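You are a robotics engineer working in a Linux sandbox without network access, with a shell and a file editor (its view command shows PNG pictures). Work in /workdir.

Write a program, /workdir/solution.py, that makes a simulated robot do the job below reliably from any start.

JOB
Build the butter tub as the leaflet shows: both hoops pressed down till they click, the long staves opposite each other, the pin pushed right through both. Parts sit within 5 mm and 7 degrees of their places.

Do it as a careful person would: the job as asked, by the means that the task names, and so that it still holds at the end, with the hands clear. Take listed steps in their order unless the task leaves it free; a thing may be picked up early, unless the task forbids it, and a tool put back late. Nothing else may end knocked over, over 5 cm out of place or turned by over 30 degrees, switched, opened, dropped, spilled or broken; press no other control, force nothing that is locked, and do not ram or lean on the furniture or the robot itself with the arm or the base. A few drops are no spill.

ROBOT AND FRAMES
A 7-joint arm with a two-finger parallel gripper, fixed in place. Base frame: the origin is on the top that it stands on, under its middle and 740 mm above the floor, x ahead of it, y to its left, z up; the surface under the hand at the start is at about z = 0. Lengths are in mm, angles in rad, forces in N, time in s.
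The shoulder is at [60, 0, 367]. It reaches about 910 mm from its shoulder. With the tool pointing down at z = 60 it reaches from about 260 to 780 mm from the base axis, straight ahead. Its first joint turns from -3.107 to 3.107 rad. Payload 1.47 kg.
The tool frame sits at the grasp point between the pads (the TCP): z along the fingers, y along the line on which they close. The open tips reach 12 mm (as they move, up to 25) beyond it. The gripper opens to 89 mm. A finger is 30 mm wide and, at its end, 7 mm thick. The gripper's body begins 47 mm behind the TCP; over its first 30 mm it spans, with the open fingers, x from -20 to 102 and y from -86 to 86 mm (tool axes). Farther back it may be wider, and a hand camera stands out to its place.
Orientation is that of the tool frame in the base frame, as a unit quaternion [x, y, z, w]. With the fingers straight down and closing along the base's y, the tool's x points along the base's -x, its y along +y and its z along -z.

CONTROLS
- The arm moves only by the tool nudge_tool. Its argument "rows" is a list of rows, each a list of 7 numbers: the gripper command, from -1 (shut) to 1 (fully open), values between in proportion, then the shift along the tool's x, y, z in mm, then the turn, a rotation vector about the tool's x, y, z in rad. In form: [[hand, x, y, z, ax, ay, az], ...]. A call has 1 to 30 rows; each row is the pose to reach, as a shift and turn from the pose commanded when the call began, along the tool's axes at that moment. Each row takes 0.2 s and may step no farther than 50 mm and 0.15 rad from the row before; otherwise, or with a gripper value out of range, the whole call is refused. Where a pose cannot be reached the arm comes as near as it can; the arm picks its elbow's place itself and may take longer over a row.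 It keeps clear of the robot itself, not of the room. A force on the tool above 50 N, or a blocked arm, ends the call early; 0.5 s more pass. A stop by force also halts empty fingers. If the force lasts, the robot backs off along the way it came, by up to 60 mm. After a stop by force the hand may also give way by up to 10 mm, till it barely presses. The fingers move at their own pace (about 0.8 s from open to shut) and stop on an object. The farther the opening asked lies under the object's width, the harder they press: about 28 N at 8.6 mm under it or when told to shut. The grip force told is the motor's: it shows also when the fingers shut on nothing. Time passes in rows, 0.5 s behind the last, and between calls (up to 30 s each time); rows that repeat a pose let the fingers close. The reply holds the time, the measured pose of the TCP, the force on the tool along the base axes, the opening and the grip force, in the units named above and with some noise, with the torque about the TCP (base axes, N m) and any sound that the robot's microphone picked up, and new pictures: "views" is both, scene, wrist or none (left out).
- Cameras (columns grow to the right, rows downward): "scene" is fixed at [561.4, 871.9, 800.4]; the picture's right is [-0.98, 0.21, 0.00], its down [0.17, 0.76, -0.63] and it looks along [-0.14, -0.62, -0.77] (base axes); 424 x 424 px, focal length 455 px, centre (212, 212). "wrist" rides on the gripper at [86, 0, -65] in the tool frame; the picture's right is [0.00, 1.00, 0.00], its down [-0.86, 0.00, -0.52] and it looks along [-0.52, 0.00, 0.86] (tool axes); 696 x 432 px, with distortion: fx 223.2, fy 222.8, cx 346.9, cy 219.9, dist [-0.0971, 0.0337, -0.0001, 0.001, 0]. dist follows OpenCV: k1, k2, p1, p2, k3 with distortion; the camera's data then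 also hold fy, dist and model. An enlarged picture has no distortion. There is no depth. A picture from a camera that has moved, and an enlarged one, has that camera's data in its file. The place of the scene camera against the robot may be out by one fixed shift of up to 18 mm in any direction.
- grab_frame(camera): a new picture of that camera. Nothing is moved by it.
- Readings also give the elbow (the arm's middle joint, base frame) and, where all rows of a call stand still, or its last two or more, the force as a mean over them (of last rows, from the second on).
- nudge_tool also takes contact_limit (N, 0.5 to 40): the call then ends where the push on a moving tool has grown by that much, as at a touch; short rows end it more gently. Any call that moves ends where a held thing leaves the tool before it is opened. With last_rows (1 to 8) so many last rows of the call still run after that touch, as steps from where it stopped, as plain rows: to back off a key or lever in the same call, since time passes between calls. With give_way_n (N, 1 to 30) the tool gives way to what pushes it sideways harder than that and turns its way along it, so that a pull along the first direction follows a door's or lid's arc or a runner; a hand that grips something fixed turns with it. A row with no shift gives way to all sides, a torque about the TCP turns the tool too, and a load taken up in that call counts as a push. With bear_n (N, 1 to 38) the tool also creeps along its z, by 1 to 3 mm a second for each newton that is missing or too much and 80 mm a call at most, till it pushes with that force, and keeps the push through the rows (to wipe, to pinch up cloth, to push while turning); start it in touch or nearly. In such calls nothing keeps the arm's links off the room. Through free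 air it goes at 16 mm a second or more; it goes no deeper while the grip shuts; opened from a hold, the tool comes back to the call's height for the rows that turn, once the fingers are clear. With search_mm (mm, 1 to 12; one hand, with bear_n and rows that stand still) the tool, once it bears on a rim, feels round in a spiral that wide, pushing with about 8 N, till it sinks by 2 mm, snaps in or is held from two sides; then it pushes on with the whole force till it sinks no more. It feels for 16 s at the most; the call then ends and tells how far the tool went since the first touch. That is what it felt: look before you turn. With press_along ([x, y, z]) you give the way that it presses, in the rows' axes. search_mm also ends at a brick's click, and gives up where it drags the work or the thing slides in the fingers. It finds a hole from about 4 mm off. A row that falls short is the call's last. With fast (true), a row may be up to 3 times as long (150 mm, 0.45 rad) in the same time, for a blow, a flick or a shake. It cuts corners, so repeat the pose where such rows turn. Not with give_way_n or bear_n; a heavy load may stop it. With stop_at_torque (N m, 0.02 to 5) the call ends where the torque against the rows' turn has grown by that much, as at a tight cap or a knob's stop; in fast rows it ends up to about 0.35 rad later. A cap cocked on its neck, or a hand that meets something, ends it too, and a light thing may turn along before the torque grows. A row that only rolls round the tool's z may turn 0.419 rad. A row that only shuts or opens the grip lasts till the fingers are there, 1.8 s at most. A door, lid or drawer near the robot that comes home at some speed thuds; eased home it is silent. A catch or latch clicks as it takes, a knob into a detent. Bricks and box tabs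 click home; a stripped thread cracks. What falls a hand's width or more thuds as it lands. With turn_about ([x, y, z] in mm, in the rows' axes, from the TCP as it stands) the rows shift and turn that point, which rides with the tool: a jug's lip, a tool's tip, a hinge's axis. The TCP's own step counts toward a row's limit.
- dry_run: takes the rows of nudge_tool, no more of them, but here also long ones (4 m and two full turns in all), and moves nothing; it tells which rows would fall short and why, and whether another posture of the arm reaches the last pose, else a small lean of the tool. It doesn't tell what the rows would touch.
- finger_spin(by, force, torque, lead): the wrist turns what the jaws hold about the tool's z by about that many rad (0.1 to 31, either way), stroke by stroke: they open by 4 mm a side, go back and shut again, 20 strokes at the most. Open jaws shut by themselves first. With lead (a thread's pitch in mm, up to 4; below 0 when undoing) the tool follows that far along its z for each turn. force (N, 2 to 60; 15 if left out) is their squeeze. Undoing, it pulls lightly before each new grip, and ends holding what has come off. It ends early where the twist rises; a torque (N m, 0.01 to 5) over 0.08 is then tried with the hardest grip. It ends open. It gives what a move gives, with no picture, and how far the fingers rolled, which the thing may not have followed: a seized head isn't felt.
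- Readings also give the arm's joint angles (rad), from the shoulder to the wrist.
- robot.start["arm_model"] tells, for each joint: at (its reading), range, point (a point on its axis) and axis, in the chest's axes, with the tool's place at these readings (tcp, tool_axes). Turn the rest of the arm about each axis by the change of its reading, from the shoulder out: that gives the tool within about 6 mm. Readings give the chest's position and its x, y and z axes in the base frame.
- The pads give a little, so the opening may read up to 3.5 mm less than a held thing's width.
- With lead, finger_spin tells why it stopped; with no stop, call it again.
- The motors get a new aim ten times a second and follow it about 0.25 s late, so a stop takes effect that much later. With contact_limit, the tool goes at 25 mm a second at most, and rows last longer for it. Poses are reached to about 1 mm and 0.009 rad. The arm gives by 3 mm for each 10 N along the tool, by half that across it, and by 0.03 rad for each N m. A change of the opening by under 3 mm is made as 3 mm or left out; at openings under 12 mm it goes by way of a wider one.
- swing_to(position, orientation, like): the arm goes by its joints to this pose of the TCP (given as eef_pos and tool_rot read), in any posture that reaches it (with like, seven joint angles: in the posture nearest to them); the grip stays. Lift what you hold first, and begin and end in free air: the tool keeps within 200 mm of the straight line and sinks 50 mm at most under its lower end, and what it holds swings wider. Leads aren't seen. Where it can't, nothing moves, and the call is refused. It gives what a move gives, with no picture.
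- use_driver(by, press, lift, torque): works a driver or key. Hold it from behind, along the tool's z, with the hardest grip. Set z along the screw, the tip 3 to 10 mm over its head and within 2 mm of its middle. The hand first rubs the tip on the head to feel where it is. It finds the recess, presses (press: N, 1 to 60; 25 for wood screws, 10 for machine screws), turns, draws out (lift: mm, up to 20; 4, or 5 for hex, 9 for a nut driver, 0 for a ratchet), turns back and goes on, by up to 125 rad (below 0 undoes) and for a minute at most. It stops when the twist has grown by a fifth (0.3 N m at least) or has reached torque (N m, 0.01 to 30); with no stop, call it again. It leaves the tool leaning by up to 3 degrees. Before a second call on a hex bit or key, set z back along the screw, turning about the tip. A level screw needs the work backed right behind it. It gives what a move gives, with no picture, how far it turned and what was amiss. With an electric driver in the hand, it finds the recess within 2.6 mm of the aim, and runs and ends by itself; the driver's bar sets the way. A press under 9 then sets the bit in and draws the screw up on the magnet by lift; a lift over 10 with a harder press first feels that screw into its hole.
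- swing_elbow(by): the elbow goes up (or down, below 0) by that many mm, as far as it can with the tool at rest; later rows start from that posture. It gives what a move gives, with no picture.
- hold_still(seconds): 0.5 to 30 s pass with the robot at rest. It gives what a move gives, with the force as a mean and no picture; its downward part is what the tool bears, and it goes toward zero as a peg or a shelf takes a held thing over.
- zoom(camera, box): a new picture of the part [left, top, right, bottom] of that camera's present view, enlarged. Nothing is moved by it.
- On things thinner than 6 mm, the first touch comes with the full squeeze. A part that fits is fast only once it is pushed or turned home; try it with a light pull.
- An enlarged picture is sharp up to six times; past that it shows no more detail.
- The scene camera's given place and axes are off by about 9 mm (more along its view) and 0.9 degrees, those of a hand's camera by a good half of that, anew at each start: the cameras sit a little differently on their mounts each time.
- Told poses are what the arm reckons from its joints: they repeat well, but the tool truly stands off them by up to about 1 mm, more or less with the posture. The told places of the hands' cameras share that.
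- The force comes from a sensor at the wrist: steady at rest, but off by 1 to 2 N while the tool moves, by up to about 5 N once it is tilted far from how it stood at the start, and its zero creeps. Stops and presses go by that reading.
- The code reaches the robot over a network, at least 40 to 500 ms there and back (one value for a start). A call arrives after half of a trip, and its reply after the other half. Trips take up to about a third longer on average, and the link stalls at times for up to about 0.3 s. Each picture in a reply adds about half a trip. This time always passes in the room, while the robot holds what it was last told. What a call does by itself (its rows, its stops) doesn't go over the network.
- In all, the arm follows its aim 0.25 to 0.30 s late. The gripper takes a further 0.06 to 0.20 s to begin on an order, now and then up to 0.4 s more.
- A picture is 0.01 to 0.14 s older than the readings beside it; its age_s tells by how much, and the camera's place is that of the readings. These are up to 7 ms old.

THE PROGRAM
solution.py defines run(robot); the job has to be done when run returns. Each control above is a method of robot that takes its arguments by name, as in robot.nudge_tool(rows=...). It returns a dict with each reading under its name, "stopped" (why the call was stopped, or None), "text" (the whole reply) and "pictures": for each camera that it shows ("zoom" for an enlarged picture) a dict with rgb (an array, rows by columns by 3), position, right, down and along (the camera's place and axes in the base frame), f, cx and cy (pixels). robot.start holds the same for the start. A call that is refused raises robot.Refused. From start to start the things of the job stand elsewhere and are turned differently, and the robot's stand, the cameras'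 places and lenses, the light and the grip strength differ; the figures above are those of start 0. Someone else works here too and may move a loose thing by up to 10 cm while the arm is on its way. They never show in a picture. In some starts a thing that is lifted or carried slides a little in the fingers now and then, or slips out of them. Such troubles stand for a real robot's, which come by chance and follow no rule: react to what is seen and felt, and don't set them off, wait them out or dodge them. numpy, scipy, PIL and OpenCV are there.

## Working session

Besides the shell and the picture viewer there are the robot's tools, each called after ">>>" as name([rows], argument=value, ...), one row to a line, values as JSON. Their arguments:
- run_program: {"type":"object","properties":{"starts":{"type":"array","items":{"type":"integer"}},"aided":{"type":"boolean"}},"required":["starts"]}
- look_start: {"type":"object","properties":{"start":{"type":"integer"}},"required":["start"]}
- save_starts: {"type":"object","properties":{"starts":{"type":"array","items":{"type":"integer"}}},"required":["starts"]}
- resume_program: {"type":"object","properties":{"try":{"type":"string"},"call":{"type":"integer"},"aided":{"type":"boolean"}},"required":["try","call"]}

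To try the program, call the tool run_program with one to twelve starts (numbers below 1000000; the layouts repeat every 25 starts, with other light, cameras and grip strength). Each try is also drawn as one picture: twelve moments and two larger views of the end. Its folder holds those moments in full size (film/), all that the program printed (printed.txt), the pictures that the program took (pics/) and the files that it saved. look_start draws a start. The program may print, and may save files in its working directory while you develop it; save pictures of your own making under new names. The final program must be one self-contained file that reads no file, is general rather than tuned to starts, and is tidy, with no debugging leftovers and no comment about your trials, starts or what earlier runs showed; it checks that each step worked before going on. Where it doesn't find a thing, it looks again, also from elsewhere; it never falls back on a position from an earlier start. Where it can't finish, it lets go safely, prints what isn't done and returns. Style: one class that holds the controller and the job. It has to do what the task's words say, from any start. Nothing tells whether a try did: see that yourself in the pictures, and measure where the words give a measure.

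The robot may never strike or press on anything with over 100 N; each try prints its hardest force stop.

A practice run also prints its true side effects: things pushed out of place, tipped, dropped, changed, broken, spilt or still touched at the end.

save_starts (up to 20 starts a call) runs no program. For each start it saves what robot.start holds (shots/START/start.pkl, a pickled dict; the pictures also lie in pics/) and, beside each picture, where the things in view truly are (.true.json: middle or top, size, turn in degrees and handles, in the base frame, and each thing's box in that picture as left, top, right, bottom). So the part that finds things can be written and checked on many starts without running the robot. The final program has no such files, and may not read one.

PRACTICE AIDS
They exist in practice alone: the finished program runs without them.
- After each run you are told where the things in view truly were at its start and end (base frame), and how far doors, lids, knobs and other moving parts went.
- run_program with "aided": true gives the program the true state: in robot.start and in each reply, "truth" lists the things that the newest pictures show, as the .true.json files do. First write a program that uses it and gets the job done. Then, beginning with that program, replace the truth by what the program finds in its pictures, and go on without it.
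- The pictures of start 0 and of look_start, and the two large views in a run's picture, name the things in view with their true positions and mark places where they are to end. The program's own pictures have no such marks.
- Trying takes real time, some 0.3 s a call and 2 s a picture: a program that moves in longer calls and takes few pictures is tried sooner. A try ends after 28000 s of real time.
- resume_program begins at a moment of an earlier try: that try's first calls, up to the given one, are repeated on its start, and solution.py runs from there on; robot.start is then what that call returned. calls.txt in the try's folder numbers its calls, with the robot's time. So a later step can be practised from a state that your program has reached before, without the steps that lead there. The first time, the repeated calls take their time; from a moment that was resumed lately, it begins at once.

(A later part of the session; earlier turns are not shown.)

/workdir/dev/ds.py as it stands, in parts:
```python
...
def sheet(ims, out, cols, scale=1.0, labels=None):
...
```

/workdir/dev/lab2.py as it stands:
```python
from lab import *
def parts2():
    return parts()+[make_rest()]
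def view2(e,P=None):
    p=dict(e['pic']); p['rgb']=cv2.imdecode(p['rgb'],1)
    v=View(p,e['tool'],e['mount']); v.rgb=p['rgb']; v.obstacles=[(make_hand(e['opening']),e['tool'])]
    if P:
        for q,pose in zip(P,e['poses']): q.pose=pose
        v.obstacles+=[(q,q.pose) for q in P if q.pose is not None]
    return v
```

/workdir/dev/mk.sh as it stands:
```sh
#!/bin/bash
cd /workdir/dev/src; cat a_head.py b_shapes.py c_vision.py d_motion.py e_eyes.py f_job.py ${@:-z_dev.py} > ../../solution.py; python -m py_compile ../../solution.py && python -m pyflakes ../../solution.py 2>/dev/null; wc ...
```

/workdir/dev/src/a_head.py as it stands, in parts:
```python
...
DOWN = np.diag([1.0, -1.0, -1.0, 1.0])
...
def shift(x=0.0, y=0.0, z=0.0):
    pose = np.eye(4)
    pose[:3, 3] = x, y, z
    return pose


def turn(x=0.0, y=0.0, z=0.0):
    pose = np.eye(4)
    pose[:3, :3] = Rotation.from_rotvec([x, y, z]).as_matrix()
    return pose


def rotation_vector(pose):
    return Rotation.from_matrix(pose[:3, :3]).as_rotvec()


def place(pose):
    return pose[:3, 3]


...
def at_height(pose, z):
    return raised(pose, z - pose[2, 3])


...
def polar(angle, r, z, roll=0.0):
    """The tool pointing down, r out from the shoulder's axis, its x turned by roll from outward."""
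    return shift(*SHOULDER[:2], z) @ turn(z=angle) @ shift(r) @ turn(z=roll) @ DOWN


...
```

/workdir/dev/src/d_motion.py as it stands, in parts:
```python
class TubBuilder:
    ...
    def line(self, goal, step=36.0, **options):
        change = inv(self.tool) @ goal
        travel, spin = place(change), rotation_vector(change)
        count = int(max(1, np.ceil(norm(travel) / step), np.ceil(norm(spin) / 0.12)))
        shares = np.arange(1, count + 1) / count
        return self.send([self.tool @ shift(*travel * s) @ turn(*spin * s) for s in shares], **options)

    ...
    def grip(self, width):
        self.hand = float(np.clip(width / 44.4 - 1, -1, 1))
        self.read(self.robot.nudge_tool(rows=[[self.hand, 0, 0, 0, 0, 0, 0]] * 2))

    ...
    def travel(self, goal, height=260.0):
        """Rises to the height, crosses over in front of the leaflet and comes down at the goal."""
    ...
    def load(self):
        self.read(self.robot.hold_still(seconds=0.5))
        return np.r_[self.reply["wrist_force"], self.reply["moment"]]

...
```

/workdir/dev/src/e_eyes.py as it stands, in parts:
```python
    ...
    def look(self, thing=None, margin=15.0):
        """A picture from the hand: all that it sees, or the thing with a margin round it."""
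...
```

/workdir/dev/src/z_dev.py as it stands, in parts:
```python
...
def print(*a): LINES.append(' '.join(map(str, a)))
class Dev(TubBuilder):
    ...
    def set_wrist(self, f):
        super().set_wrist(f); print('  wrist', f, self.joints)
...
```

View /workdir/runs/059_start423/film.png

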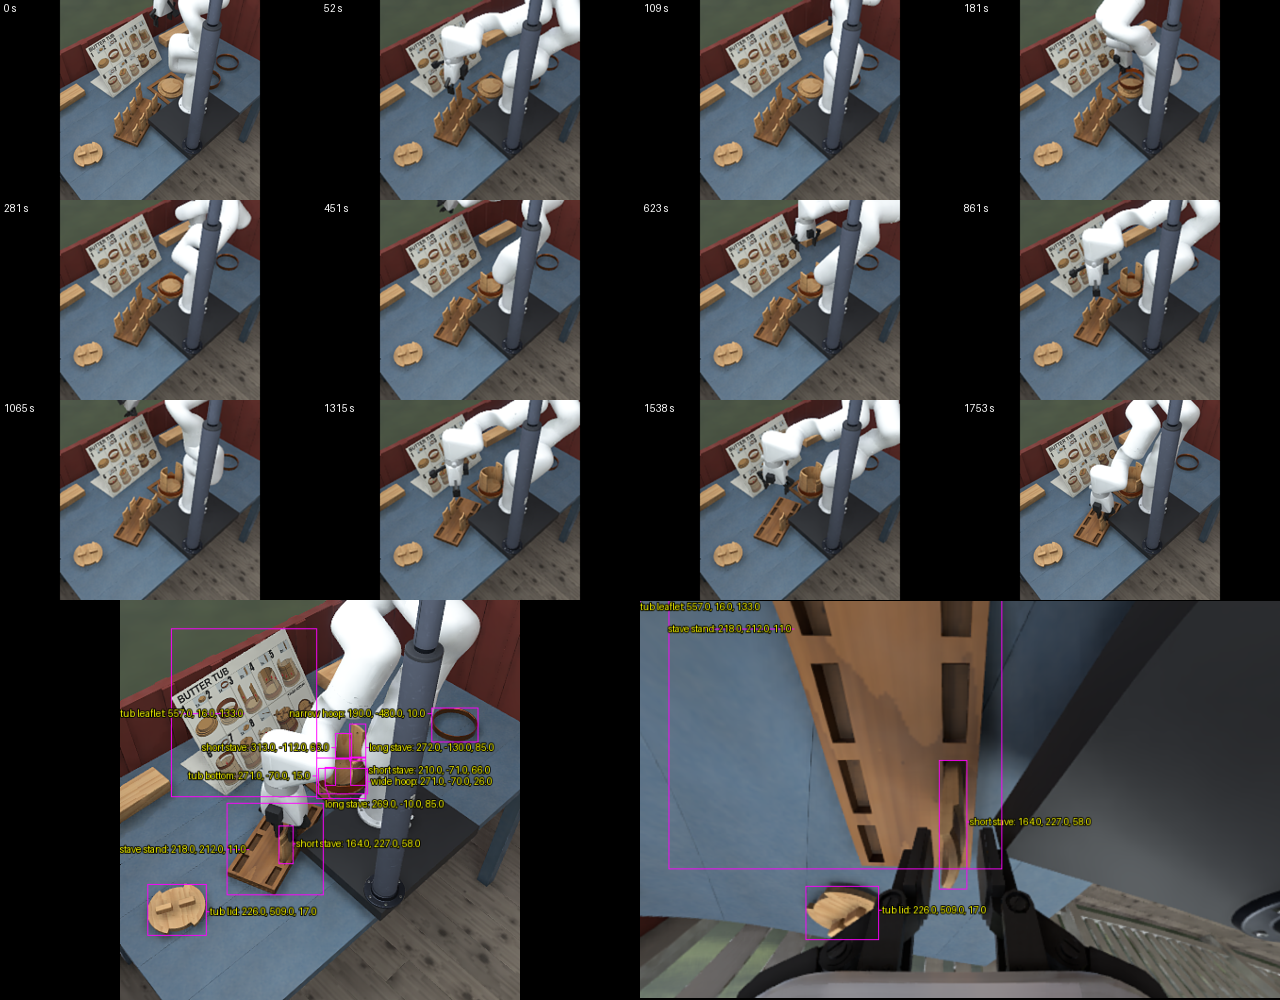

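```bash
cd /workdir/dev; cat > t28.py <<'E'
from lab2 import *
for r in ('059_start423','058_start423'):
  L=load(r)['log']
  for i,e in enumerate(L):
    if e['kind']=='track' and 'stave' in e['name'] and e['tool'][2,3]<190: print(r,i,e['tool'][:3,3],e['tool'][:2,0],e['joints'])
E
python t28.py
```

```text
059_start423 57 [219.1 327.7 178. ] [ 0.39 -0.92] [ 1.99  0.64 -1.17  2.1  -2.38 -0.92 -1.59]
059_start423 64 [302.  133.1 178.1] [-0.39  0.92] [ 1.77  0.83 -1.65  2.52 -2.11 -1.02  0.55]
059_start423 71 [162.6 226.5 140.5] [ 0.39 -0.92] [ 0.05  0.33  1.28  2.55  2.56 -0.57 -0.16]
059_start423 79 [162.8 226.7 140.5] [ 0.39 -0.92] [ 0.59 -0.41  0.73  3.    0.56  0.52  1.94]
059_start423 87 [162.4 226.2 141.1] [ 0.39 -0.92] [ 0.08  0.3   1.24  2.55  2.6  -0.56 -0.19]
059_start423 95 [162.6 225.7 141.4] [ 0.39 -0.92] [ 0.59 -0.41  0.71  3.    0.55  0.53  1.94]
059_start423 103 [161.7 228.  140.1] [ 0.39 -0.92] [ 0.12  0.3   1.22  2.54  2.58 -0.56 -0.16]
059_start423 111 [135.6 291.  140.7] [-0.39  0.92] [ 1.26 -0.15  0.05  2.85  0.03  0.44 -0.67]
059_start423 118 [161.4 226.7 141. ] [ 0.38 -0.92] [ 0.61 -0.41  0.71  3.    0.54  0.52  1.97]
059_start423 126 [162.6 227.1 140.4] [ 0.39 -0.92] [ 0.63 -0.39  0.66  3.    0.52  0.51  1.97]
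059_start423 134 [161.9 227.4 141.1] [ 0.39 -0.92] [ 0.09  0.3   1.24  2.54  2.59 -0.56 -0.18]
059_start423 142 [161.6 227.5 138.8] [ 0.39 -0.92] [ 0.58 -0.39  0.74  3.    0.56  0.52  1.96]
059_start423 150 [161.9 226.5 140. ] [ 0.39 -0.92] [ 0.07  0.31  1.24  2.55  2.59 -0.56 -0.19]
059_start423 158 [216.9  97.  140.7] [ 0.39 -0.92] [ 2.26  0.24 -1.9   2.77 -2.64 -0.5  -2.08]
059_start423 165 [188.7 161.8 140.4] [ 0.39 -0.92] [-0.42  0.1   1.39  2.66  2.94 -0.47 -0.82]
059_start423 172 [163.3 226.5 140.8] [ 0.38 -0.92] [ 2.32  0.41 -1.4   2.58 -2.41 -0.62 -1.67]
059_start423 180 [163.2 227.3 140. ] [ 0.39 -0.92] [ 2.3   0.41 -1.39  2.57 -2.4  -0.62 -1.68]
059_start423 188 [272.6 196.6 140.2] [ 0.39 -0.92] [ 1.69  0.46 -1.17  2.43 -2.41 -0.66 -2.03]
059_start423 195 [245.3 261.9 140.4] [ 0.38 -0.92] [ 1.92  0.67 -1.26  2.34 -2.2  -0.82 -1.97]
059_start423 202 [162.4 226.9 141.6] [-0.39  0.92] [ 2.33  0.43 -1.42  2.58 -2.38 -0.64  1.44]
059_start423 217 [162.4 227.1 140.1] [ 0.39 -0.92] [ 0.04  0.34  1.3   2.55  2.53 -0.58 -0.12]
059_start423 226 [161.9 226.9 141.4] [ 0.39 -0.92] [ 0.58 -0.41  0.72  3.    0.56  0.53  1.94]
059_start423 235 [162.8 226.3 141.6] [ 0.39 -0.92] [ 0.03  0.33  1.31  2.56  2.53 -0.58 -0.12]
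059_start423 244 [162.9 227.  141.9] [ 0.4  -0.92] [ 0.56 -0.42  0.75  2.99  0.58  0.54  1.9 ]
058_start423 54 [219.9 326.3 179.4] [ 0.38 -0.92] [ 1.98  0.61 -1.16  2.12 -2.4  -0.9  -1.58]
058_start423 61 [300.7 133.6 178.5] [-0.39  0.92] [ 1.77  0.81 -1.64  2.52 -2.13 -1.01  0.56]
058_start423 68 [246.1 262.1 141.1] [ 0.39 -0.92] [ 1.74  0.47 -0.98  2.29 -2.5  -0.68 -1.7 ]
058_start423 75 [272.7 196.9 141.1] [ 0.39 -0.92] [ 1.66  0.43 -1.12  2.41 -2.48 -0.65 -1.94]
058_start423 82 [217.3  97.4 140.8] [ 0.39 -0.92] [ 2.23  0.24 -1.87  2.77 -2.65 -0.5  -2.06]
058_start423 89 [135.3 291.1 140.7] [ 0.39 -0.92] [ 2.24  0.49 -1.15  2.38 -2.4  -0.69 -1.45]
058_start423 96 [189.  162.1 141.7] [ 0.39 -0.92] [ 2.32  0.34 -1.67  2.72 -2.46 -0.57 -1.93]
058_start423 103 [162.6 227.4 141.2] [-0.39  0.92] [ 2.32  0.43 -1.41  2.58 -2.38 -0.64  1.44]
058_start423 111 [162.6 226.1 139.3] [-0.38  0.92] [ 2.32  0.42 -1.42  2.59 -2.38 -0.62  1.44]
058_start423 120 [ 229.6 -112.2  147.9] [ 0.69 -0.73] [ 0.77  1.06 -1.71  2.79 -1.95 -1.12  1.99]
058_start423 127 [161.9 226.5 140.8] [-0.38  0.93] [ 2.32  0.42 -1.4   2.58 -2.4  -0.63  1.47]
058_start423 142 [330.8 -69.1 147.7] [-0.02  1.  ] [ 0.94  1.   -1.56  2.53 -1.94 -1.1   0.06]
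```

```bash
cd /workdir/dev; cat > t29.py <<'E'
from lab2 import *
ims=[];labs=[]
for r in ['059_start423','058_start423','059_start424','059_start422','059_start421','059_start419','058_start408','058_start415','058_start417','058_start418','058_start420','052_start100']:
    p=load(r)['start']['pictures']['scene']; im=cv2.resize(p['rgb'],None,fx=1.25,fy=1.25); R=np.c_[p['right'],p['down'],p['along']]
    def pr(X): c=(np.array(X)-p['position'])@R; return tuple(np.int32((c[:2]/c[2]*p['f']+(p['cx'],p['cy']))*1.25))
    for y in (-230,-137,0,137,230): cv2.line(im,pr((131,y,100)),pr((-250,y,100)),(255,255,0) if y>0 else (0,255,255),1)
    for x in (131,-130): cv2.line(im,pr((x,-230,100)),pr((x,230,100)),(0,255,0),1)
    ims.append(im); labs.append(r)
sheet(ims,'/tmp/a.png',4,.9,labs)
E
python t29.py
```

```text
(no output)
```

View /tmp/a.png

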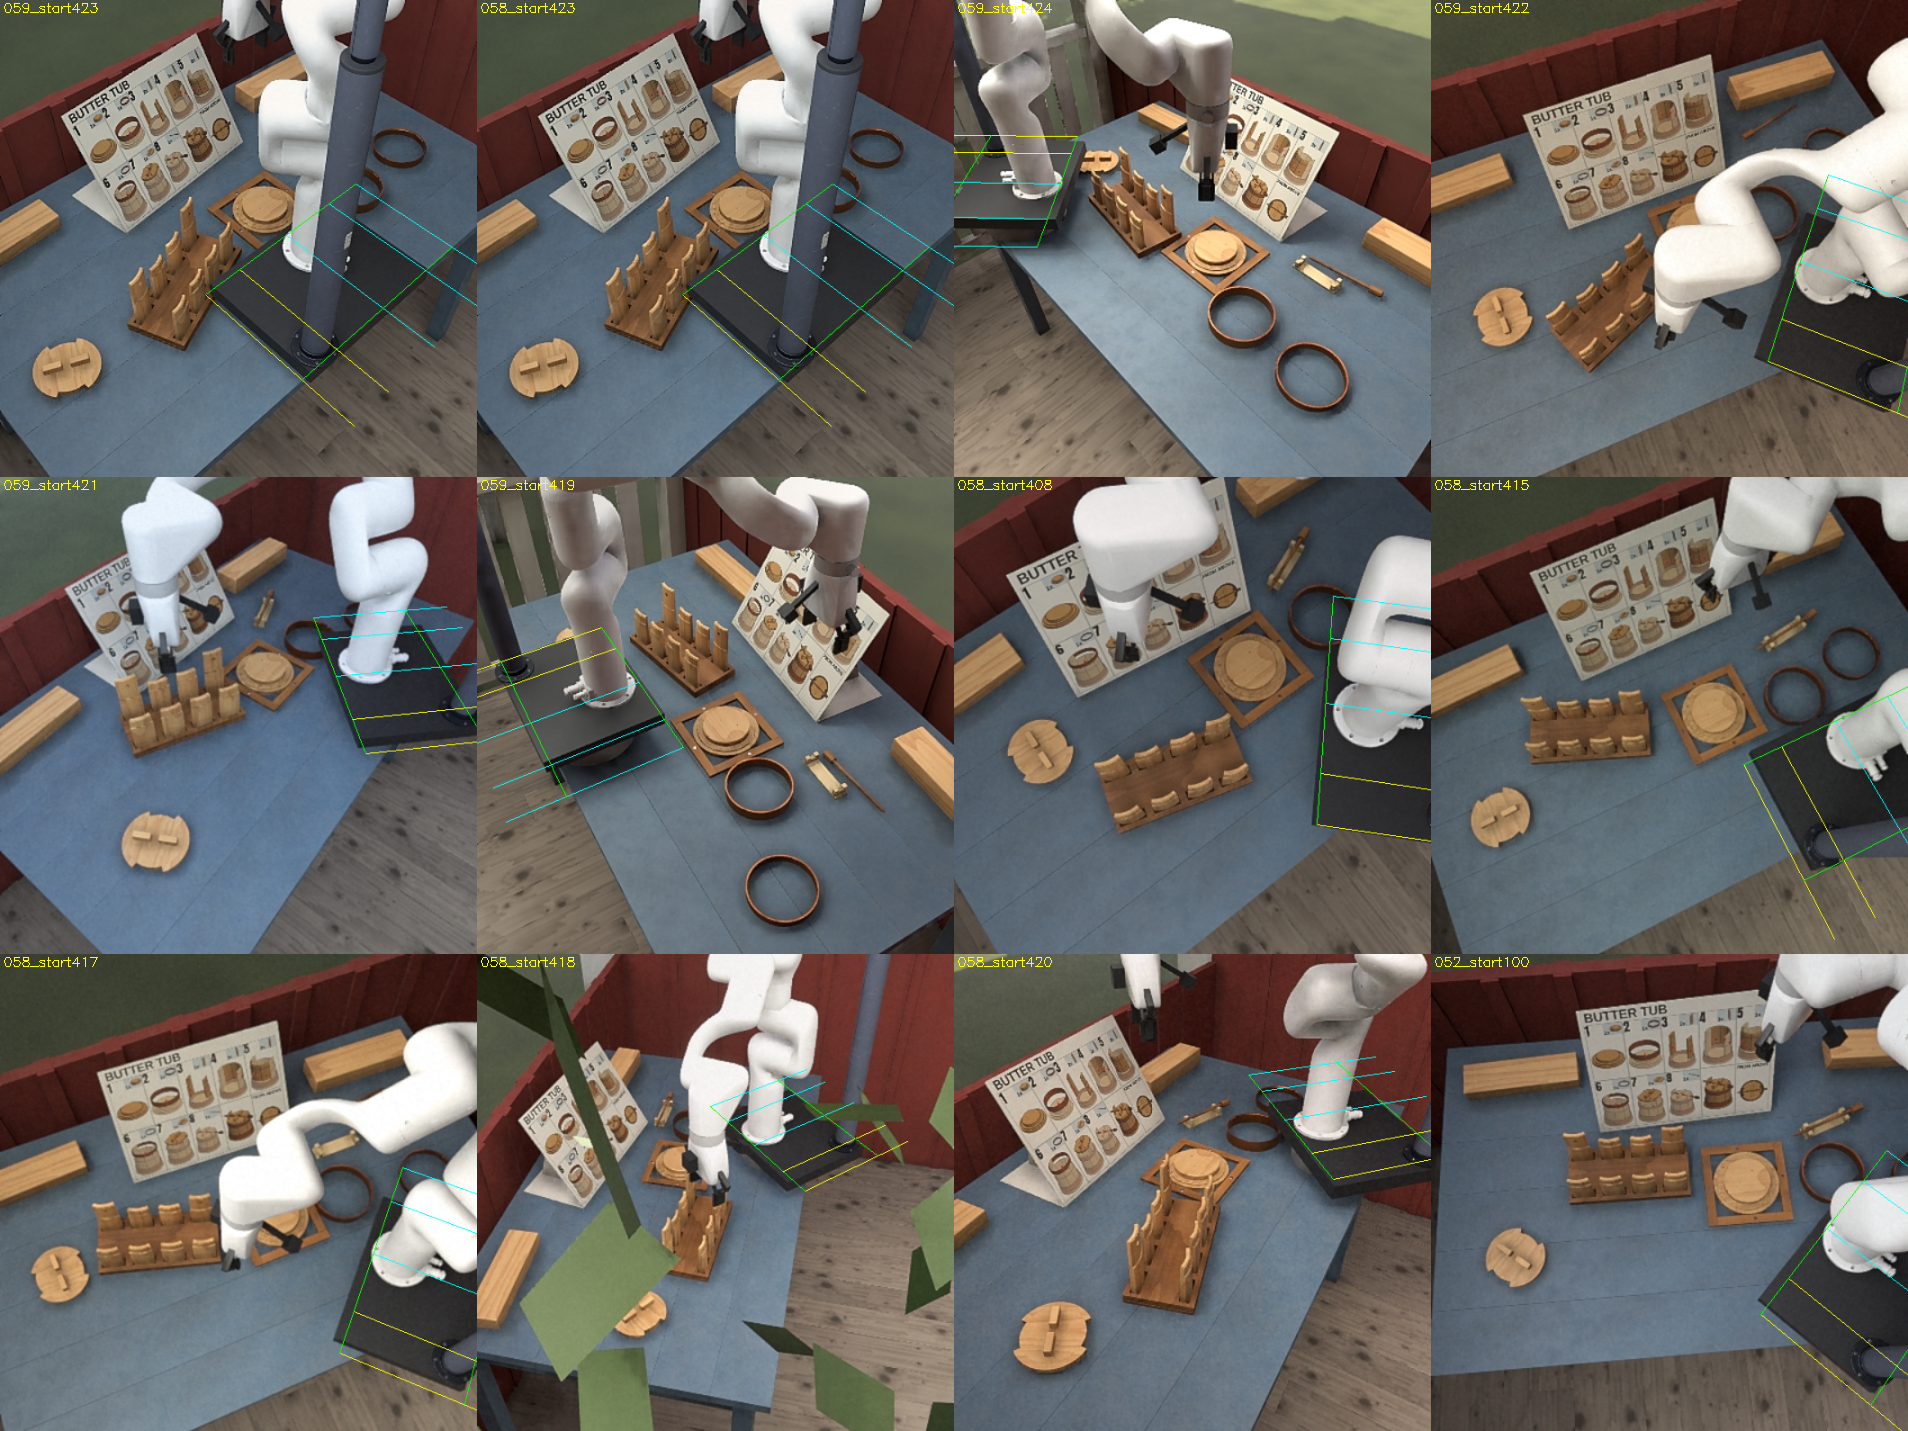

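```bash
cd /workdir; grep -h -B2 "^RECOVER at \[-69.9" runs/059_start423/log.txt | cut -c1-400; grep -h -i "swing_to\|refused" runs/05*/log.txt | cut -c1-250 | sort | uniq -c; cat > dev/src/z_probe.py <<'E'
class Probe(Dev):
    def build(self):
        self.back=0.0
        self.travel(polar(1.0,330,300),300); self.set_wrist(0)
        def short(poses,op):
            rows=[[op/44.4-1,*map(float,place(inv(self.tool)@p)),*map(float,rotation_vector(inv(self.tool)@p))] for p in poses]
            t=self.robot.dry_run(rows=rows)['text']; return t
        base=shift(163,227,0)@turn(z=np.radians(-67))@DOWN
        self.travel(at_height(base,200)); self.look()
        for op in (27,20,14):
            self.grip(op)
            for dx in (0,-8,8):
                print(op,dx,short([at_height(base@shift(dx),z) for z in (140,130,125,120,116,112,108,104,100)],op)[:260])
        self.grip(27)
        for dy in (3,6,10,15,20):
            print('dy',dy,short([at_height(shift(.92*dy,.39*dy)@base,z) for z in (140,130,125,120,116,112,108,104,100)],27)[:200])
Dev=Probe
E
dev/mk.sh z_dev.py z_probe.py
```

```text
  [52 t290] choose 34.01 -1
it found no way there; nothing moved
RECOVER at [-69.9 290.1 420.9]
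1626 ../../solution.py
```

>>> run_program(starts=[423])

```text
start 423: the program ran to its end; ended at 30 s after 27 calls; force stops 0; side effects: none; picture: runs/060_start423/film.png
truly, at the start (base frame, mm): long stave middle [219.0, 327.0, 77.0], turned -67.0 degrees; short stave middle [136.0, 292.0, 58.0], turned -67.0 degrees; short stave middle [164.0, 227.0, 58.0], turned -67.0 degrees; short stave middle [191.0, 163.0, 58.0], turned -67.0 degrees; long stave middle [301.0, 133.0, 77.0], turned -67.0 degrees; short stave middle [218.0, 98.0, 58.0], turned -67.0 degrees; short stave middle [247.0, 262.0, 58.0], turned -67.0 degrees; short stave middle [274.0, 198.0, 58.0], turned -67.0 degrees; tub lid middle [226.0, 509.0, 17.0], turned -24.0 degrees; locking pin middle [335.0, -331.0, 22.0], turned -69.0 degrees; wide hoop middle [171.0, -273.0, 14.0], turned -99.0 degrees; narrow hoop middle [190.0, -480.0, 10.0], turned -92.0 degrees; tub leaflet middle [557.0, 16.0, 133.0], turned -83.0 degrees; tub bottom middle [270.0, -70.0, 15.0], turned -90.0 degrees; pin rest middle [334.0, -328.0, 12.0], turned -69.0 degrees
truly, at the end (base frame, mm): long stave middle [219.0, 327.0, 77.0], turned -67.0 degrees; short stave middle [136.0, 292.0, 58.0], turned -67.0 degrees; short stave middle [164.0, 227.0, 58.0], turned -67.0 degrees; short stave middle [191.0, 163.0, 58.0], turned -67.0 degrees; long stave middle [301.0, 133.0, 77.0], turned -67.0 degrees; short stave middle [218.0, 98.0, 58.0], turned -67.0 degrees; short stave middle [247.0, 262.0, 58.0], turned -67.0 degrees; short stave middle [274.0, 198.0, 58.0], turned -67.0 degrees; tub lid middle [226.0, 509.0, 17.0], turned -24.0 degrees; wide hoop middle [171.0,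 -273.0, 14.0], turned -99.0 degrees; narrow hoop middle [190.0, -480.0, 10.0], turned -92.0 degrees; stave stand middle [218.0, 212.0, 11.0], turned -67.0 degrees; tub bottom middle [270.0, -70.0, 15.0], turned -90.0 degrees
['DONE 29.3']
```

```bash
cd /workdir; cat runs/060_start423/log.txt | head -100; ls dev dev/src; wc -l dev/src/*
```

```text
  wrist 0 [-0.  -0.3  0.   2.3  0.   1.1  1.6]
27 0 every row is in reach
27 -8 every row is in reach
27 8 every row is in reach
20 0 every row is in reach
20 -8 every row is in reach
20 8 every row is in reach
14 0 every row is in reach
14 -8 every row is in reach
14 8 every row is in reach
dy 3 every row is in reach
dy 6 every row is in reach
dy 10 every row is in reach
dy 15 every row is in reach
dy 20 every row is in reach
DONE 29.3
dev:
D10.npy
__pycache__
a.png
aided1.py
b.png
base.py
c.png
cases.pkl
d.png
ds.py
e1.py
e2.py
e3.py
e4.py
e5.py
ed.py
hand.py
k1.py
kin.py
lab.py
lab2.py
lay.py
lay2.py
leaf.py
lid.pkl
m1.py
m2.py
m3.py
m4.py
mk.sh
mount.py
mounts.pkl
o.png
o1.txt
set10.pkl
set10b.pkl
shapefit.py
sheet.py
sheet0.png
sheet1.png
src
src_ctx5
sum.sh
t10.py
t11.py
t12.py
t13.py
t14.py
t2.py
t20.py
t21.py
t22.py
t23.py
t24.py
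t25.py
t26.py
t27.py
t28.py
t29.py
t3.py
t4.py
t5.py
t6.py
t7.py
t8.py
t9.py
tab.py
vis.py

dev/src:
a_head.py
b_shapes.py
c_vision.py
d_motion.py
e_eyes.py
e_eyes0.py
f_job.py
y_drop.py
z_aid0.py
z_all.py
z_data.py
z_dev.py
z_probe.py
z_staves.py
z_x.py
  129 dev/src/a_head.py
  214 dev/src/b_shapes.py
  273 dev/src/c_vision.py
  232 dev/src/d_motion.py
  281 dev/src/e_eyes.py
   19 dev/src/e_eyes0.py
  434 dev/src/f_job.py
   20 dev/src/y_drop.py
  109 dev/src/z_aid0.py
    3 dev/src/z_all.py
   31 dev/src/z_data.py
   46 dev/src/z_dev.py
   17 dev/src/z_probe.py
    5 dev/src/z_staves.py
   28 dev/src/z_x.py
 1841 total
```

```bash
cd /workdir/dev/src; cat a_head.py b_shapes.py; cat ../mk.sh; cat z_probe.py
```

```text
"""Builds the butter tub: wide hoop, staves, narrow hoop, lid and pin, in the leaflet's order.

Lengths are in mm and angles in rad. A pose is a 4 x 4 matrix in the base frame. The tub's own
frame has its origin on the table under the bottom, x to the right (along the pin) and y to the back.
"""
from copy import copy

import cv2
import numpy as np
from scipy.optimize import least_squares, linear_sum_assignment
from scipy.spatial import cKDTree
from scipy.spatial.transform import Rotation
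from numpy.linalg import inv, norm

UP = np.array([0.0, 0.0, 1.0])
SHOULDER = np.array([60.0, 0.0, 367.0])
DOWN = np.diag([1.0, -1.0, -1.0, 1.0])
QUARTER = np.pi / 2
DICE = np.random.default_rng(0)


class Setback(Exception):
    """A step did not come out as it should; it may be tried again."""


class DeadEnd(Exception):
    """The job cannot be finished."""


# ---------------------------------------------------------------- poses

def shift(x=0.0, y=0.0, z=0.0):
    pose = np.eye(4)
    pose[:3, 3] = x, y, z
    return pose


def turn(x=0.0, y=0.0, z=0.0):
    pose = np.eye(4)
    pose[:3, :3] = Rotation.from_rotvec([x, y, z]).as_matrix()
    return pose


def rotation_vector(pose):
    return Rotation.from_matrix(pose[:3, :3]).as_rotvec()


def place(pose):
    return pose[:3, 3]


def apply(pose, points):
    return points @ pose[:3, :3].T + place(pose)


def raised(pose, by):
    return shift(z=by) @ pose


def moved_to(pose, point):
    return shift(*(point - place(pose))) @ pose


def at_height(pose, z):
    return raised(pose, z - pose[2, 3])


def wrap(angle):
    return (angle + np.pi) % (2 * np.pi) - np.pi


def way(angle):
    return np.array([np.cos(angle), np.sin(angle), 0.0])


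def heading(pose):
    return np.arctan2(pose[1, 0], pose[0, 0])


def level(pose):
    return shift(*place(pose)) @ turn(z=heading(pose))


def lean(tool):
    return np.arccos(np.clip(-tool[2, 2], -1, 1))


def straightened(tool):
    """The tool pose turned, by the shortest way, to point down."""
    axis = np.cross(UP, tool[:3, 2])
    return moved_to(turn(*axis * lean(tool) / (norm(axis) + 1e-9)) @ tool, place(tool))


def bearing(pose):
    return np.arctan2(pose[1, 3] - SHOULDER[1], pose[0, 3] - SHOULDER[0])


def radius(pose):
    return norm((place(pose) - SHOULDER)[:2])


def gap(a, b):
    return norm((place(a) - place(b))[:2])


def polar(angle, r, z, roll=0.0):
    """The tool pointing down, r out from the shoulder's axis, its x turned by roll from outward."""
    return shift(*SHOULDER[:2], z) @ turn(z=angle) @ shift(r) @ turn(z=roll) @ DOWN


def least_radius(off):
    """How far out the tool must stay, turned this far from outward, for its camera to clear the shoulder."""
    return np.sqrt(180 ** 2 - (100 * np.sin(off)) ** 2) - 100 * np.cos(off)


def within_reach(pose):
    """The tool pose, leant outward as far as a distant place asks."""
    sideways = np.cross(way(bearing(pose)), UP)
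    for angle in np.arange(0, 0.6, 0.02):
        leant = moved_to(turn(*sideways * angle) @ pose, place(pose))
        if norm(place(pose) - 247 * leant[:3, 2] - 76 * np.cross(sideways, leant[:3, 2]) - SHOULDER) < 638:
            break
    return leant


def plate_gap(points):
    """How far points keep off the robot's plate, which overhangs the table."""
    return np.max([points[:, 0] - 131, abs(points[:, 1]) - 137, points[:, 2] - 100], axis=0)


# ---------------------------------------------------------------- the parts' shapes
# An edge sample is a row of point, direction and, for a round rod's outline, its signed radius.
# A solid is a function that tells which points lie inside it.

def arc(r, z, half=np.pi, middle=0.0, step=6.0):
    count = max(3, int(2 * half * r / step))
    a = middle + half * np.linspace(-1, 1, 2 * count + 1)[1::2]
    zero = np.zeros(count)
    return np.c_[r * np.cos(a), r * np.sin(a), zero + z, -np.sin(a), np.cos(a), zero, zero]


def stroke(a, b, step=6.0, rod=0.0):
    a, b = np.array(a, float), np.array(b, float)
    count = max(2, int(norm(b - a) / step))
    t = np.linspace(0, 1, 2 * count + 1)[1::2, None]
    return np.c_[a + t * (b - a), np.tile((b - a) / norm(b - a), (count, 1)), np.zeros(count) + rod]


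def rectangle(x, y, z, step=6.0):
    corners = [(x, y, z), (-x, y, z), (-x, -y, z), (x, -y, z)]
    return np.vstack([stroke(corners[k - 1], corners[k], step) for k in range(4)])


def carried(pose, edges):
    return np.c_[apply(pose, edges[:, :3]), edges[:, 3:6] @ pose[:3, :3].T, edges[:, 6]]


def ring(r0, r1, z0, z1, half=np.pi, pose=np.eye(4)):
    def inside(points):
        x, y, z = np.moveaxis(apply(inv(pose), points), -1, 0)
        r = np.hypot(x, y)
        return (r > r0 + 0.4) & (r < r1 - 0.4) & (z > z0) & (z < z1 - 0.4) & (x >= r * np.cos(half - 0.007))
    return inside


def block(x, y, z0, z1, pose=np.eye(4)):
    def inside(points):
        u, v, z = np.moveaxis(apply(inv(pose), points), -1, 0)
        return (abs(u) < x - 0.4) & (abs(v) < y - 0.4) & (z > z0) & (z < z1 - 0.4)
    return inside


class Part:
    """A thing's shape and, once it is known, its pose. Rests are the ways it may be laid out, attitudes
    the ways it may lie after a fall, and twins the turns after which it looks much the same."""

    def __init__(self, name, edges, solids, turns=True, members=(), **traits):
        self.name, self.edges, self.solids, self.turns, self.members = name, np.vstack(edges), solids, turns, members
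        self.low, self.high = self.edges[:, :3].min(0) - 2, self.edges[:, :3].max(0) + 2
        self.pose, self.last_seen = None, None
        self.rests = self.attitudes = self.twins = [np.eye(4)]
        vars(self).update(traits)

    def outline(self, pose=None):
        return apply(self.pose if pose is None else pose, self.edges[:, :3])

    def on_table(self, attitude):
        """The pose in which it lies in this attitude, its middle over the origin."""
        low, high = self.outline(attitude).min(0), self.outline(attitude).max(0)
        return shift(*-(low + high)[:2] / 2, -low[2]) @ attitude

    def put(self, pose):
        """Moves an assembly's members along with it."""
        for part, at in zip(self.members, self.places):
            part.pose = pose @ at

    def lose(self):
        self.last_seen, self.pose = self.pose, None

    def contains(self, points):
        inside = ((points > self.low) & (points < self.high)).all(-1)
        if inside.any():
            inside[inside] = np.any([solid(points[inside]) for solid in self.solids], axis=0)
        return inside

    def looks(self, rest, steepest=0.3):
        """Of the resting thing: the level edges that show from most places above, points in it and points around it."""
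        rays = np.array([UP + 0.4 * way(a) for a in np.arange(5) * 2 * np.pi / 5]) @ rest[:3, :3]
        path = self.edges[:, None, None, :3] + rays[:, None] * np.arange(1.5, 140, 2.5)[:, None]
        shown = (self.contains(path).any(2).sum(1) < 2) | (self.edges[:, 6] != 0)
        inside = DICE.uniform(self.low, self.high, (8000, 3))
        inside = inside[self.contains(inside)]
        standing = apply(rest, inside)
        around = DICE.uniform(standing.min(0) - 26, standing.max(0) + 26, (2000, 3)) * (1, 1, 0) + standing[:, 2].mean() * UP
        off = cKDTree(standing[:, :2]).query(around[:, :2])[0]
        outline = self.edges[shown & (abs(self.edges[:, 3:6] @ rest[2, :3]) <= steepest)]
        return DICE.permutation(outline), inside, apply(inv(rest), around[(off > 16) & (off < 26)])


def assembly(*parts):
    """Parts taken as one thing, in the frame of the first."""
    places = [inv(parts[0].pose) @ part.pose for part in parts]
    edges = [carried(at, part.edges) for part, at in zip(parts, places)]
    solids = [lambda points, part=part, at=at: part.contains(apply(inv(at), points)) for part, at in zip(parts, places)]
    return Part(parts[0].name, edges, solids, members=parts, places=places, pose=parts[0].pose)


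def make_fingers(opening):
    """In the tool's frame, and a little too large. The tips reach farther as the fingers close."""
    tip = 25.5 - 12.5 * (max(opening, 0) / 89) ** 2.5
    solids = [block(16.5, width / 2 + 1, -46, tip - back, shift(y=side * (opening + width) / 2))
              for width, back in ((9, 0), (14, 8), (19, 20), (40, 46)) for side in (1, -1)]
    return Part("fingers", [rectangle(17, 90, z, 100) for z in (-46, tip)], solids)


def make_hand(opening):
    """The fingers with the palm, as they hide things from the hand's camera."""
    solids = [make_fingers(opening).contains, block(90, 90, -90, -46, shift(-66))]
    return Part("hand", [rectangle(110, 110, z, 100) for z in (-90, 26)], solids)


def hand_points(opening):
    """Points that fill the fingers, the palm, the camera and the wrist, in the tool's frame."""
    fingers = DICE.uniform((-15, -90, -46), (15, 90, 26), (8000, 3))
    palm = DICE.uniform((-22, -opening / 2 - 43, -110), (22, opening / 2 + 43, -46), (600, 3))
    camera = DICE.uniform((22, -30, -90), (103, 30, -46), (400, 3))
    wrist = DICE.uniform((-48, -48, -260), (48, 48, -100), (400, 3))
    return np.vstack([fingers[make_fingers(opening).contains(fingers)] - 3 * UP, palm, camera, wrist])


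def make_patch(spot, half):
    return Part("patch of table", [rectangle(half, half, 0, 50)], [], pose=shift(*place(spot)))


def make_plate():
    return Part("plate", [rectangle(131, 137, z, 100) for z in (65, 100)], [block(131, 137, 65, 100)], pose=np.eye(4))


def make_frame():
    edges = [rectangle(96.9, 96.9, 8.2), rectangle(77, 77, 8.2), rectangle(96.9, 96.9, 0)]
    return Part("frame", edges, [block(97, 10, 0, 8, turn(z=k * QUARTER) @ shift(y=87)) for k in range(4)])


def make_bottom():
    steps = [(76, 11.9), (66.7, 15.4), (54.4, 27.5), (52.7, 29.9)]
    edges = [arc(r, z) for r, z in [(76, 0), (54.4, 15.4), *steps]]
    return Part("tub bottom", edges, [ring(-1, r, 0, z) for r, z in steps], turns=False)


def make_hoop(name, inner, outer, height, **traits):
    edges = [arc(inner, 0), arc(outer, 0), arc(inner + 0.4, height - 0.4), arc(outer, height - 0.4)]
    return Part(name, edges, [ring(inner, outer, 0, height - 0.4)], turns=False, height=height, play=3, **traits)


STAVE_RADIUS = 60.45
STAVE_HALF_ANGLE = np.radians(22)
HOLE_HEIGHT = 116.5
PIN_ON_TABLE = shift(z=6.3) @ turn(y=-0.028)
PIN_ON_REST = shift(3, 0, 22.2)
SLOTS = [shift(105 - 70 * (k % 4), 45 if k < 4 else -45) @ turn(z=-QUARTER) for k in range(8)]
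SEATS = [(138 if angle in (0, 180) else 100, turn(z=np.radians(angle)) @ shift(STAVE_RADIUS, 0, 16))
         for angle in (0, 180, 90, 45, 135, -90, -45, -135)]


def make_stave(length):
    """Origin at the foot, midway between the pads that hold it; x points out of the tub."""
    profile = [(56, 0), (67.3, 0), (67.3, 77.5), (63.8, 77.5), (63.8, length - 3), (61.8, length), (57, length),
               (56, length - 3)]
    edges = [arc(r, z, STAVE_HALF_ANGLE, step=3) for r, z in profile[:-1]]
    for side in (way(STAVE_HALF_ANGLE), way(-STAVE_HALF_ANGLE)):
        corners = [r * side + z * UP for r, z in profile]
        edges += [stroke(a, b, 4 if norm(a - b) > 15 else 1.2) for a, b in zip(corners, np.roll(corners, 1, 0))]
    if length > HOLE_HEIGHT:
        edges += [carried(shift(r, 0, HOLE_HEIGHT) @ turn(y=QUARTER), arc(5, 0, step=2)) for r in (55.8, 63.6)]
    axis = shift(-STAVE_RADIUS)
    solids = [ring(*size, STAVE_HALF_ANGLE, axis)
              for size in ((56, 67.3, 0, 77.5), (56, 63.8, 0, length - 3), (57, 61.8, 0, length))]
    name = "long stave" if length > HOLE_HEIGHT else "short stave"
    return Part(name, [carried(axis, e) for e in edges], solids, height=length, play=5,
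                attitudes=[turn(y=QUARTER), turn(y=-QUARTER), np.eye(4)], twins=[np.eye(4), shift(z=length) @ turn(x=np.pi)])


def make_stand():
    slots = [carried(slot, rectangle(9.5, 27.5, 22)) for slot in SLOTS]
    return Part("stave stand", [rectangle(140, 65, 22), rectangle(140, 65, 0), *slots], [block(140, 65, 0, 22)])


def make_lid():
    """The notches lie along x, the cleats along y."""
    notch, edges, solids = 0.474, [arc(9, 0)], [ring(-1, 54.7, 0, 14.9)]
    for half_turn in (np.eye(4), turn(z=np.pi)):
        outline = [carried(shift(y=26.5), rectangle(6.8, 18.4, z, 4)) for z in (14.9, 32.6)]
        for z in (5.8, 14.9):
            outline += [arc(54.7, z, notch, step=4), arc(66, z, QUARTER - notch, QUARTER, 4)]
            outline += [stroke(54.7 * way(a) + z * UP, 66 * way(a) + z * UP, 2.5) for a in (notch, -notch)]
        edges += [carried(half_turn, e) for e in outline]
        solids += [ring(0, 66, 5.8, 14.9, QUARTER - notch, half_turn @ turn(z=QUARTER)),
                   block(6.8, 18.4, 14, 32.6, half_turn @ shift(y=26.5))]
    return Part("tub lid", edges, solids, height=34, play=3)


def make_rest():
    edges, solids = [rectangle(59.7, 16, z, 4) for z in (0, 6)], [block(60, 16, 0, 6)]
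    for x in (50, -50):
        pegs = [shift(x, y) for y in (11, -11)]
        edges += [carried(peg, rectangle(4.8, 4.8, 24, 2)) for peg in pegs]
        solids += [block(5, 16, 0, 18.5, shift(x)), *(block(5, 5, 0, 24, peg) for peg in pegs)]
    return Part("pin rest", edges, solids)


def make_pin():
    """Origin in the middle, x toward the head."""
    along = turn(y=QUARTER)
    rims = (6.7, 94.4, 2), (8.5, 92.4, 2), (8.5, 63.8, 2), (1.6, -93.9, 0.7)
    edges = [carried(along, arc(r, x, step=step)) for r, x, step in rims]
    for side in (1, -1):
        edges += [stroke((-84, 0, 0), (63.8, 0, 0), 4, 3.75 * side), stroke((63.8, 0, 0), (92.4, 0, 0), 3, 8.5 * side),
                  stroke((-93.9, 0, 0), (-84, 0, 0), 2, side * np.linspace(1.9, 3.5, 4))]
    solids = [ring(-1, 3.75, -84, 65, pose=along), ring(-1, 8.4, 64.2, 92.6, pose=along),
              ring(-1, 6.7, 64.2, 94.4, pose=along)]
    return Part("locking pin", edges, solids, height=9, play=1, rests=[PIN_ON_TABLE, PIN_ON_REST],
                attitudes=[PIN_ON_TABLE])

#!/bin/bash
cd /workdir/dev/src; cat a_head.py b_shapes.py c_vision.py d_motion.py e_eyes.py f_job.py ${@:-z_dev.py} > ../../solution.py; python -m py_compile ../../solution.py && python -m pyflakes ../../solution.py 2>/dev/null; wc -l ../../solution.py
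class Probe(Dev):
    def build(self):
        self.back=0.0
        self.travel(polar(1.0,330,300),300); self.set_wrist(0)
        def short(poses,op):
            rows=[[op/44.4-1,*map(float,place(inv(self.tool)@p)),*map(float,rotation_vector(inv(self.tool)@p))] for p in poses]
            t=self.robot.dry_run(rows=rows)['text']; return t
        base=shift(163,227,0)@turn(z=np.radians(-67))@DOWN
        self.travel(at_height(base,200)); self.look()
        for op in (27,20,14):
            self.grip(op)
            for dx in (0,-8,8):
                print(op,dx,short([at_height(base@shift(dx),z) for z in (140,130,125,120,116,112,108,104,100)],op)[:260])
        self.grip(27)
        for dy in (3,6,10,15,20):
            print('dy',dy,short([at_height(shift(.92*dy,.39*dy)@base,z) for z in (140,130,125,120,116,112,108,104,100)],27)[:200])
Dev=Probe
```

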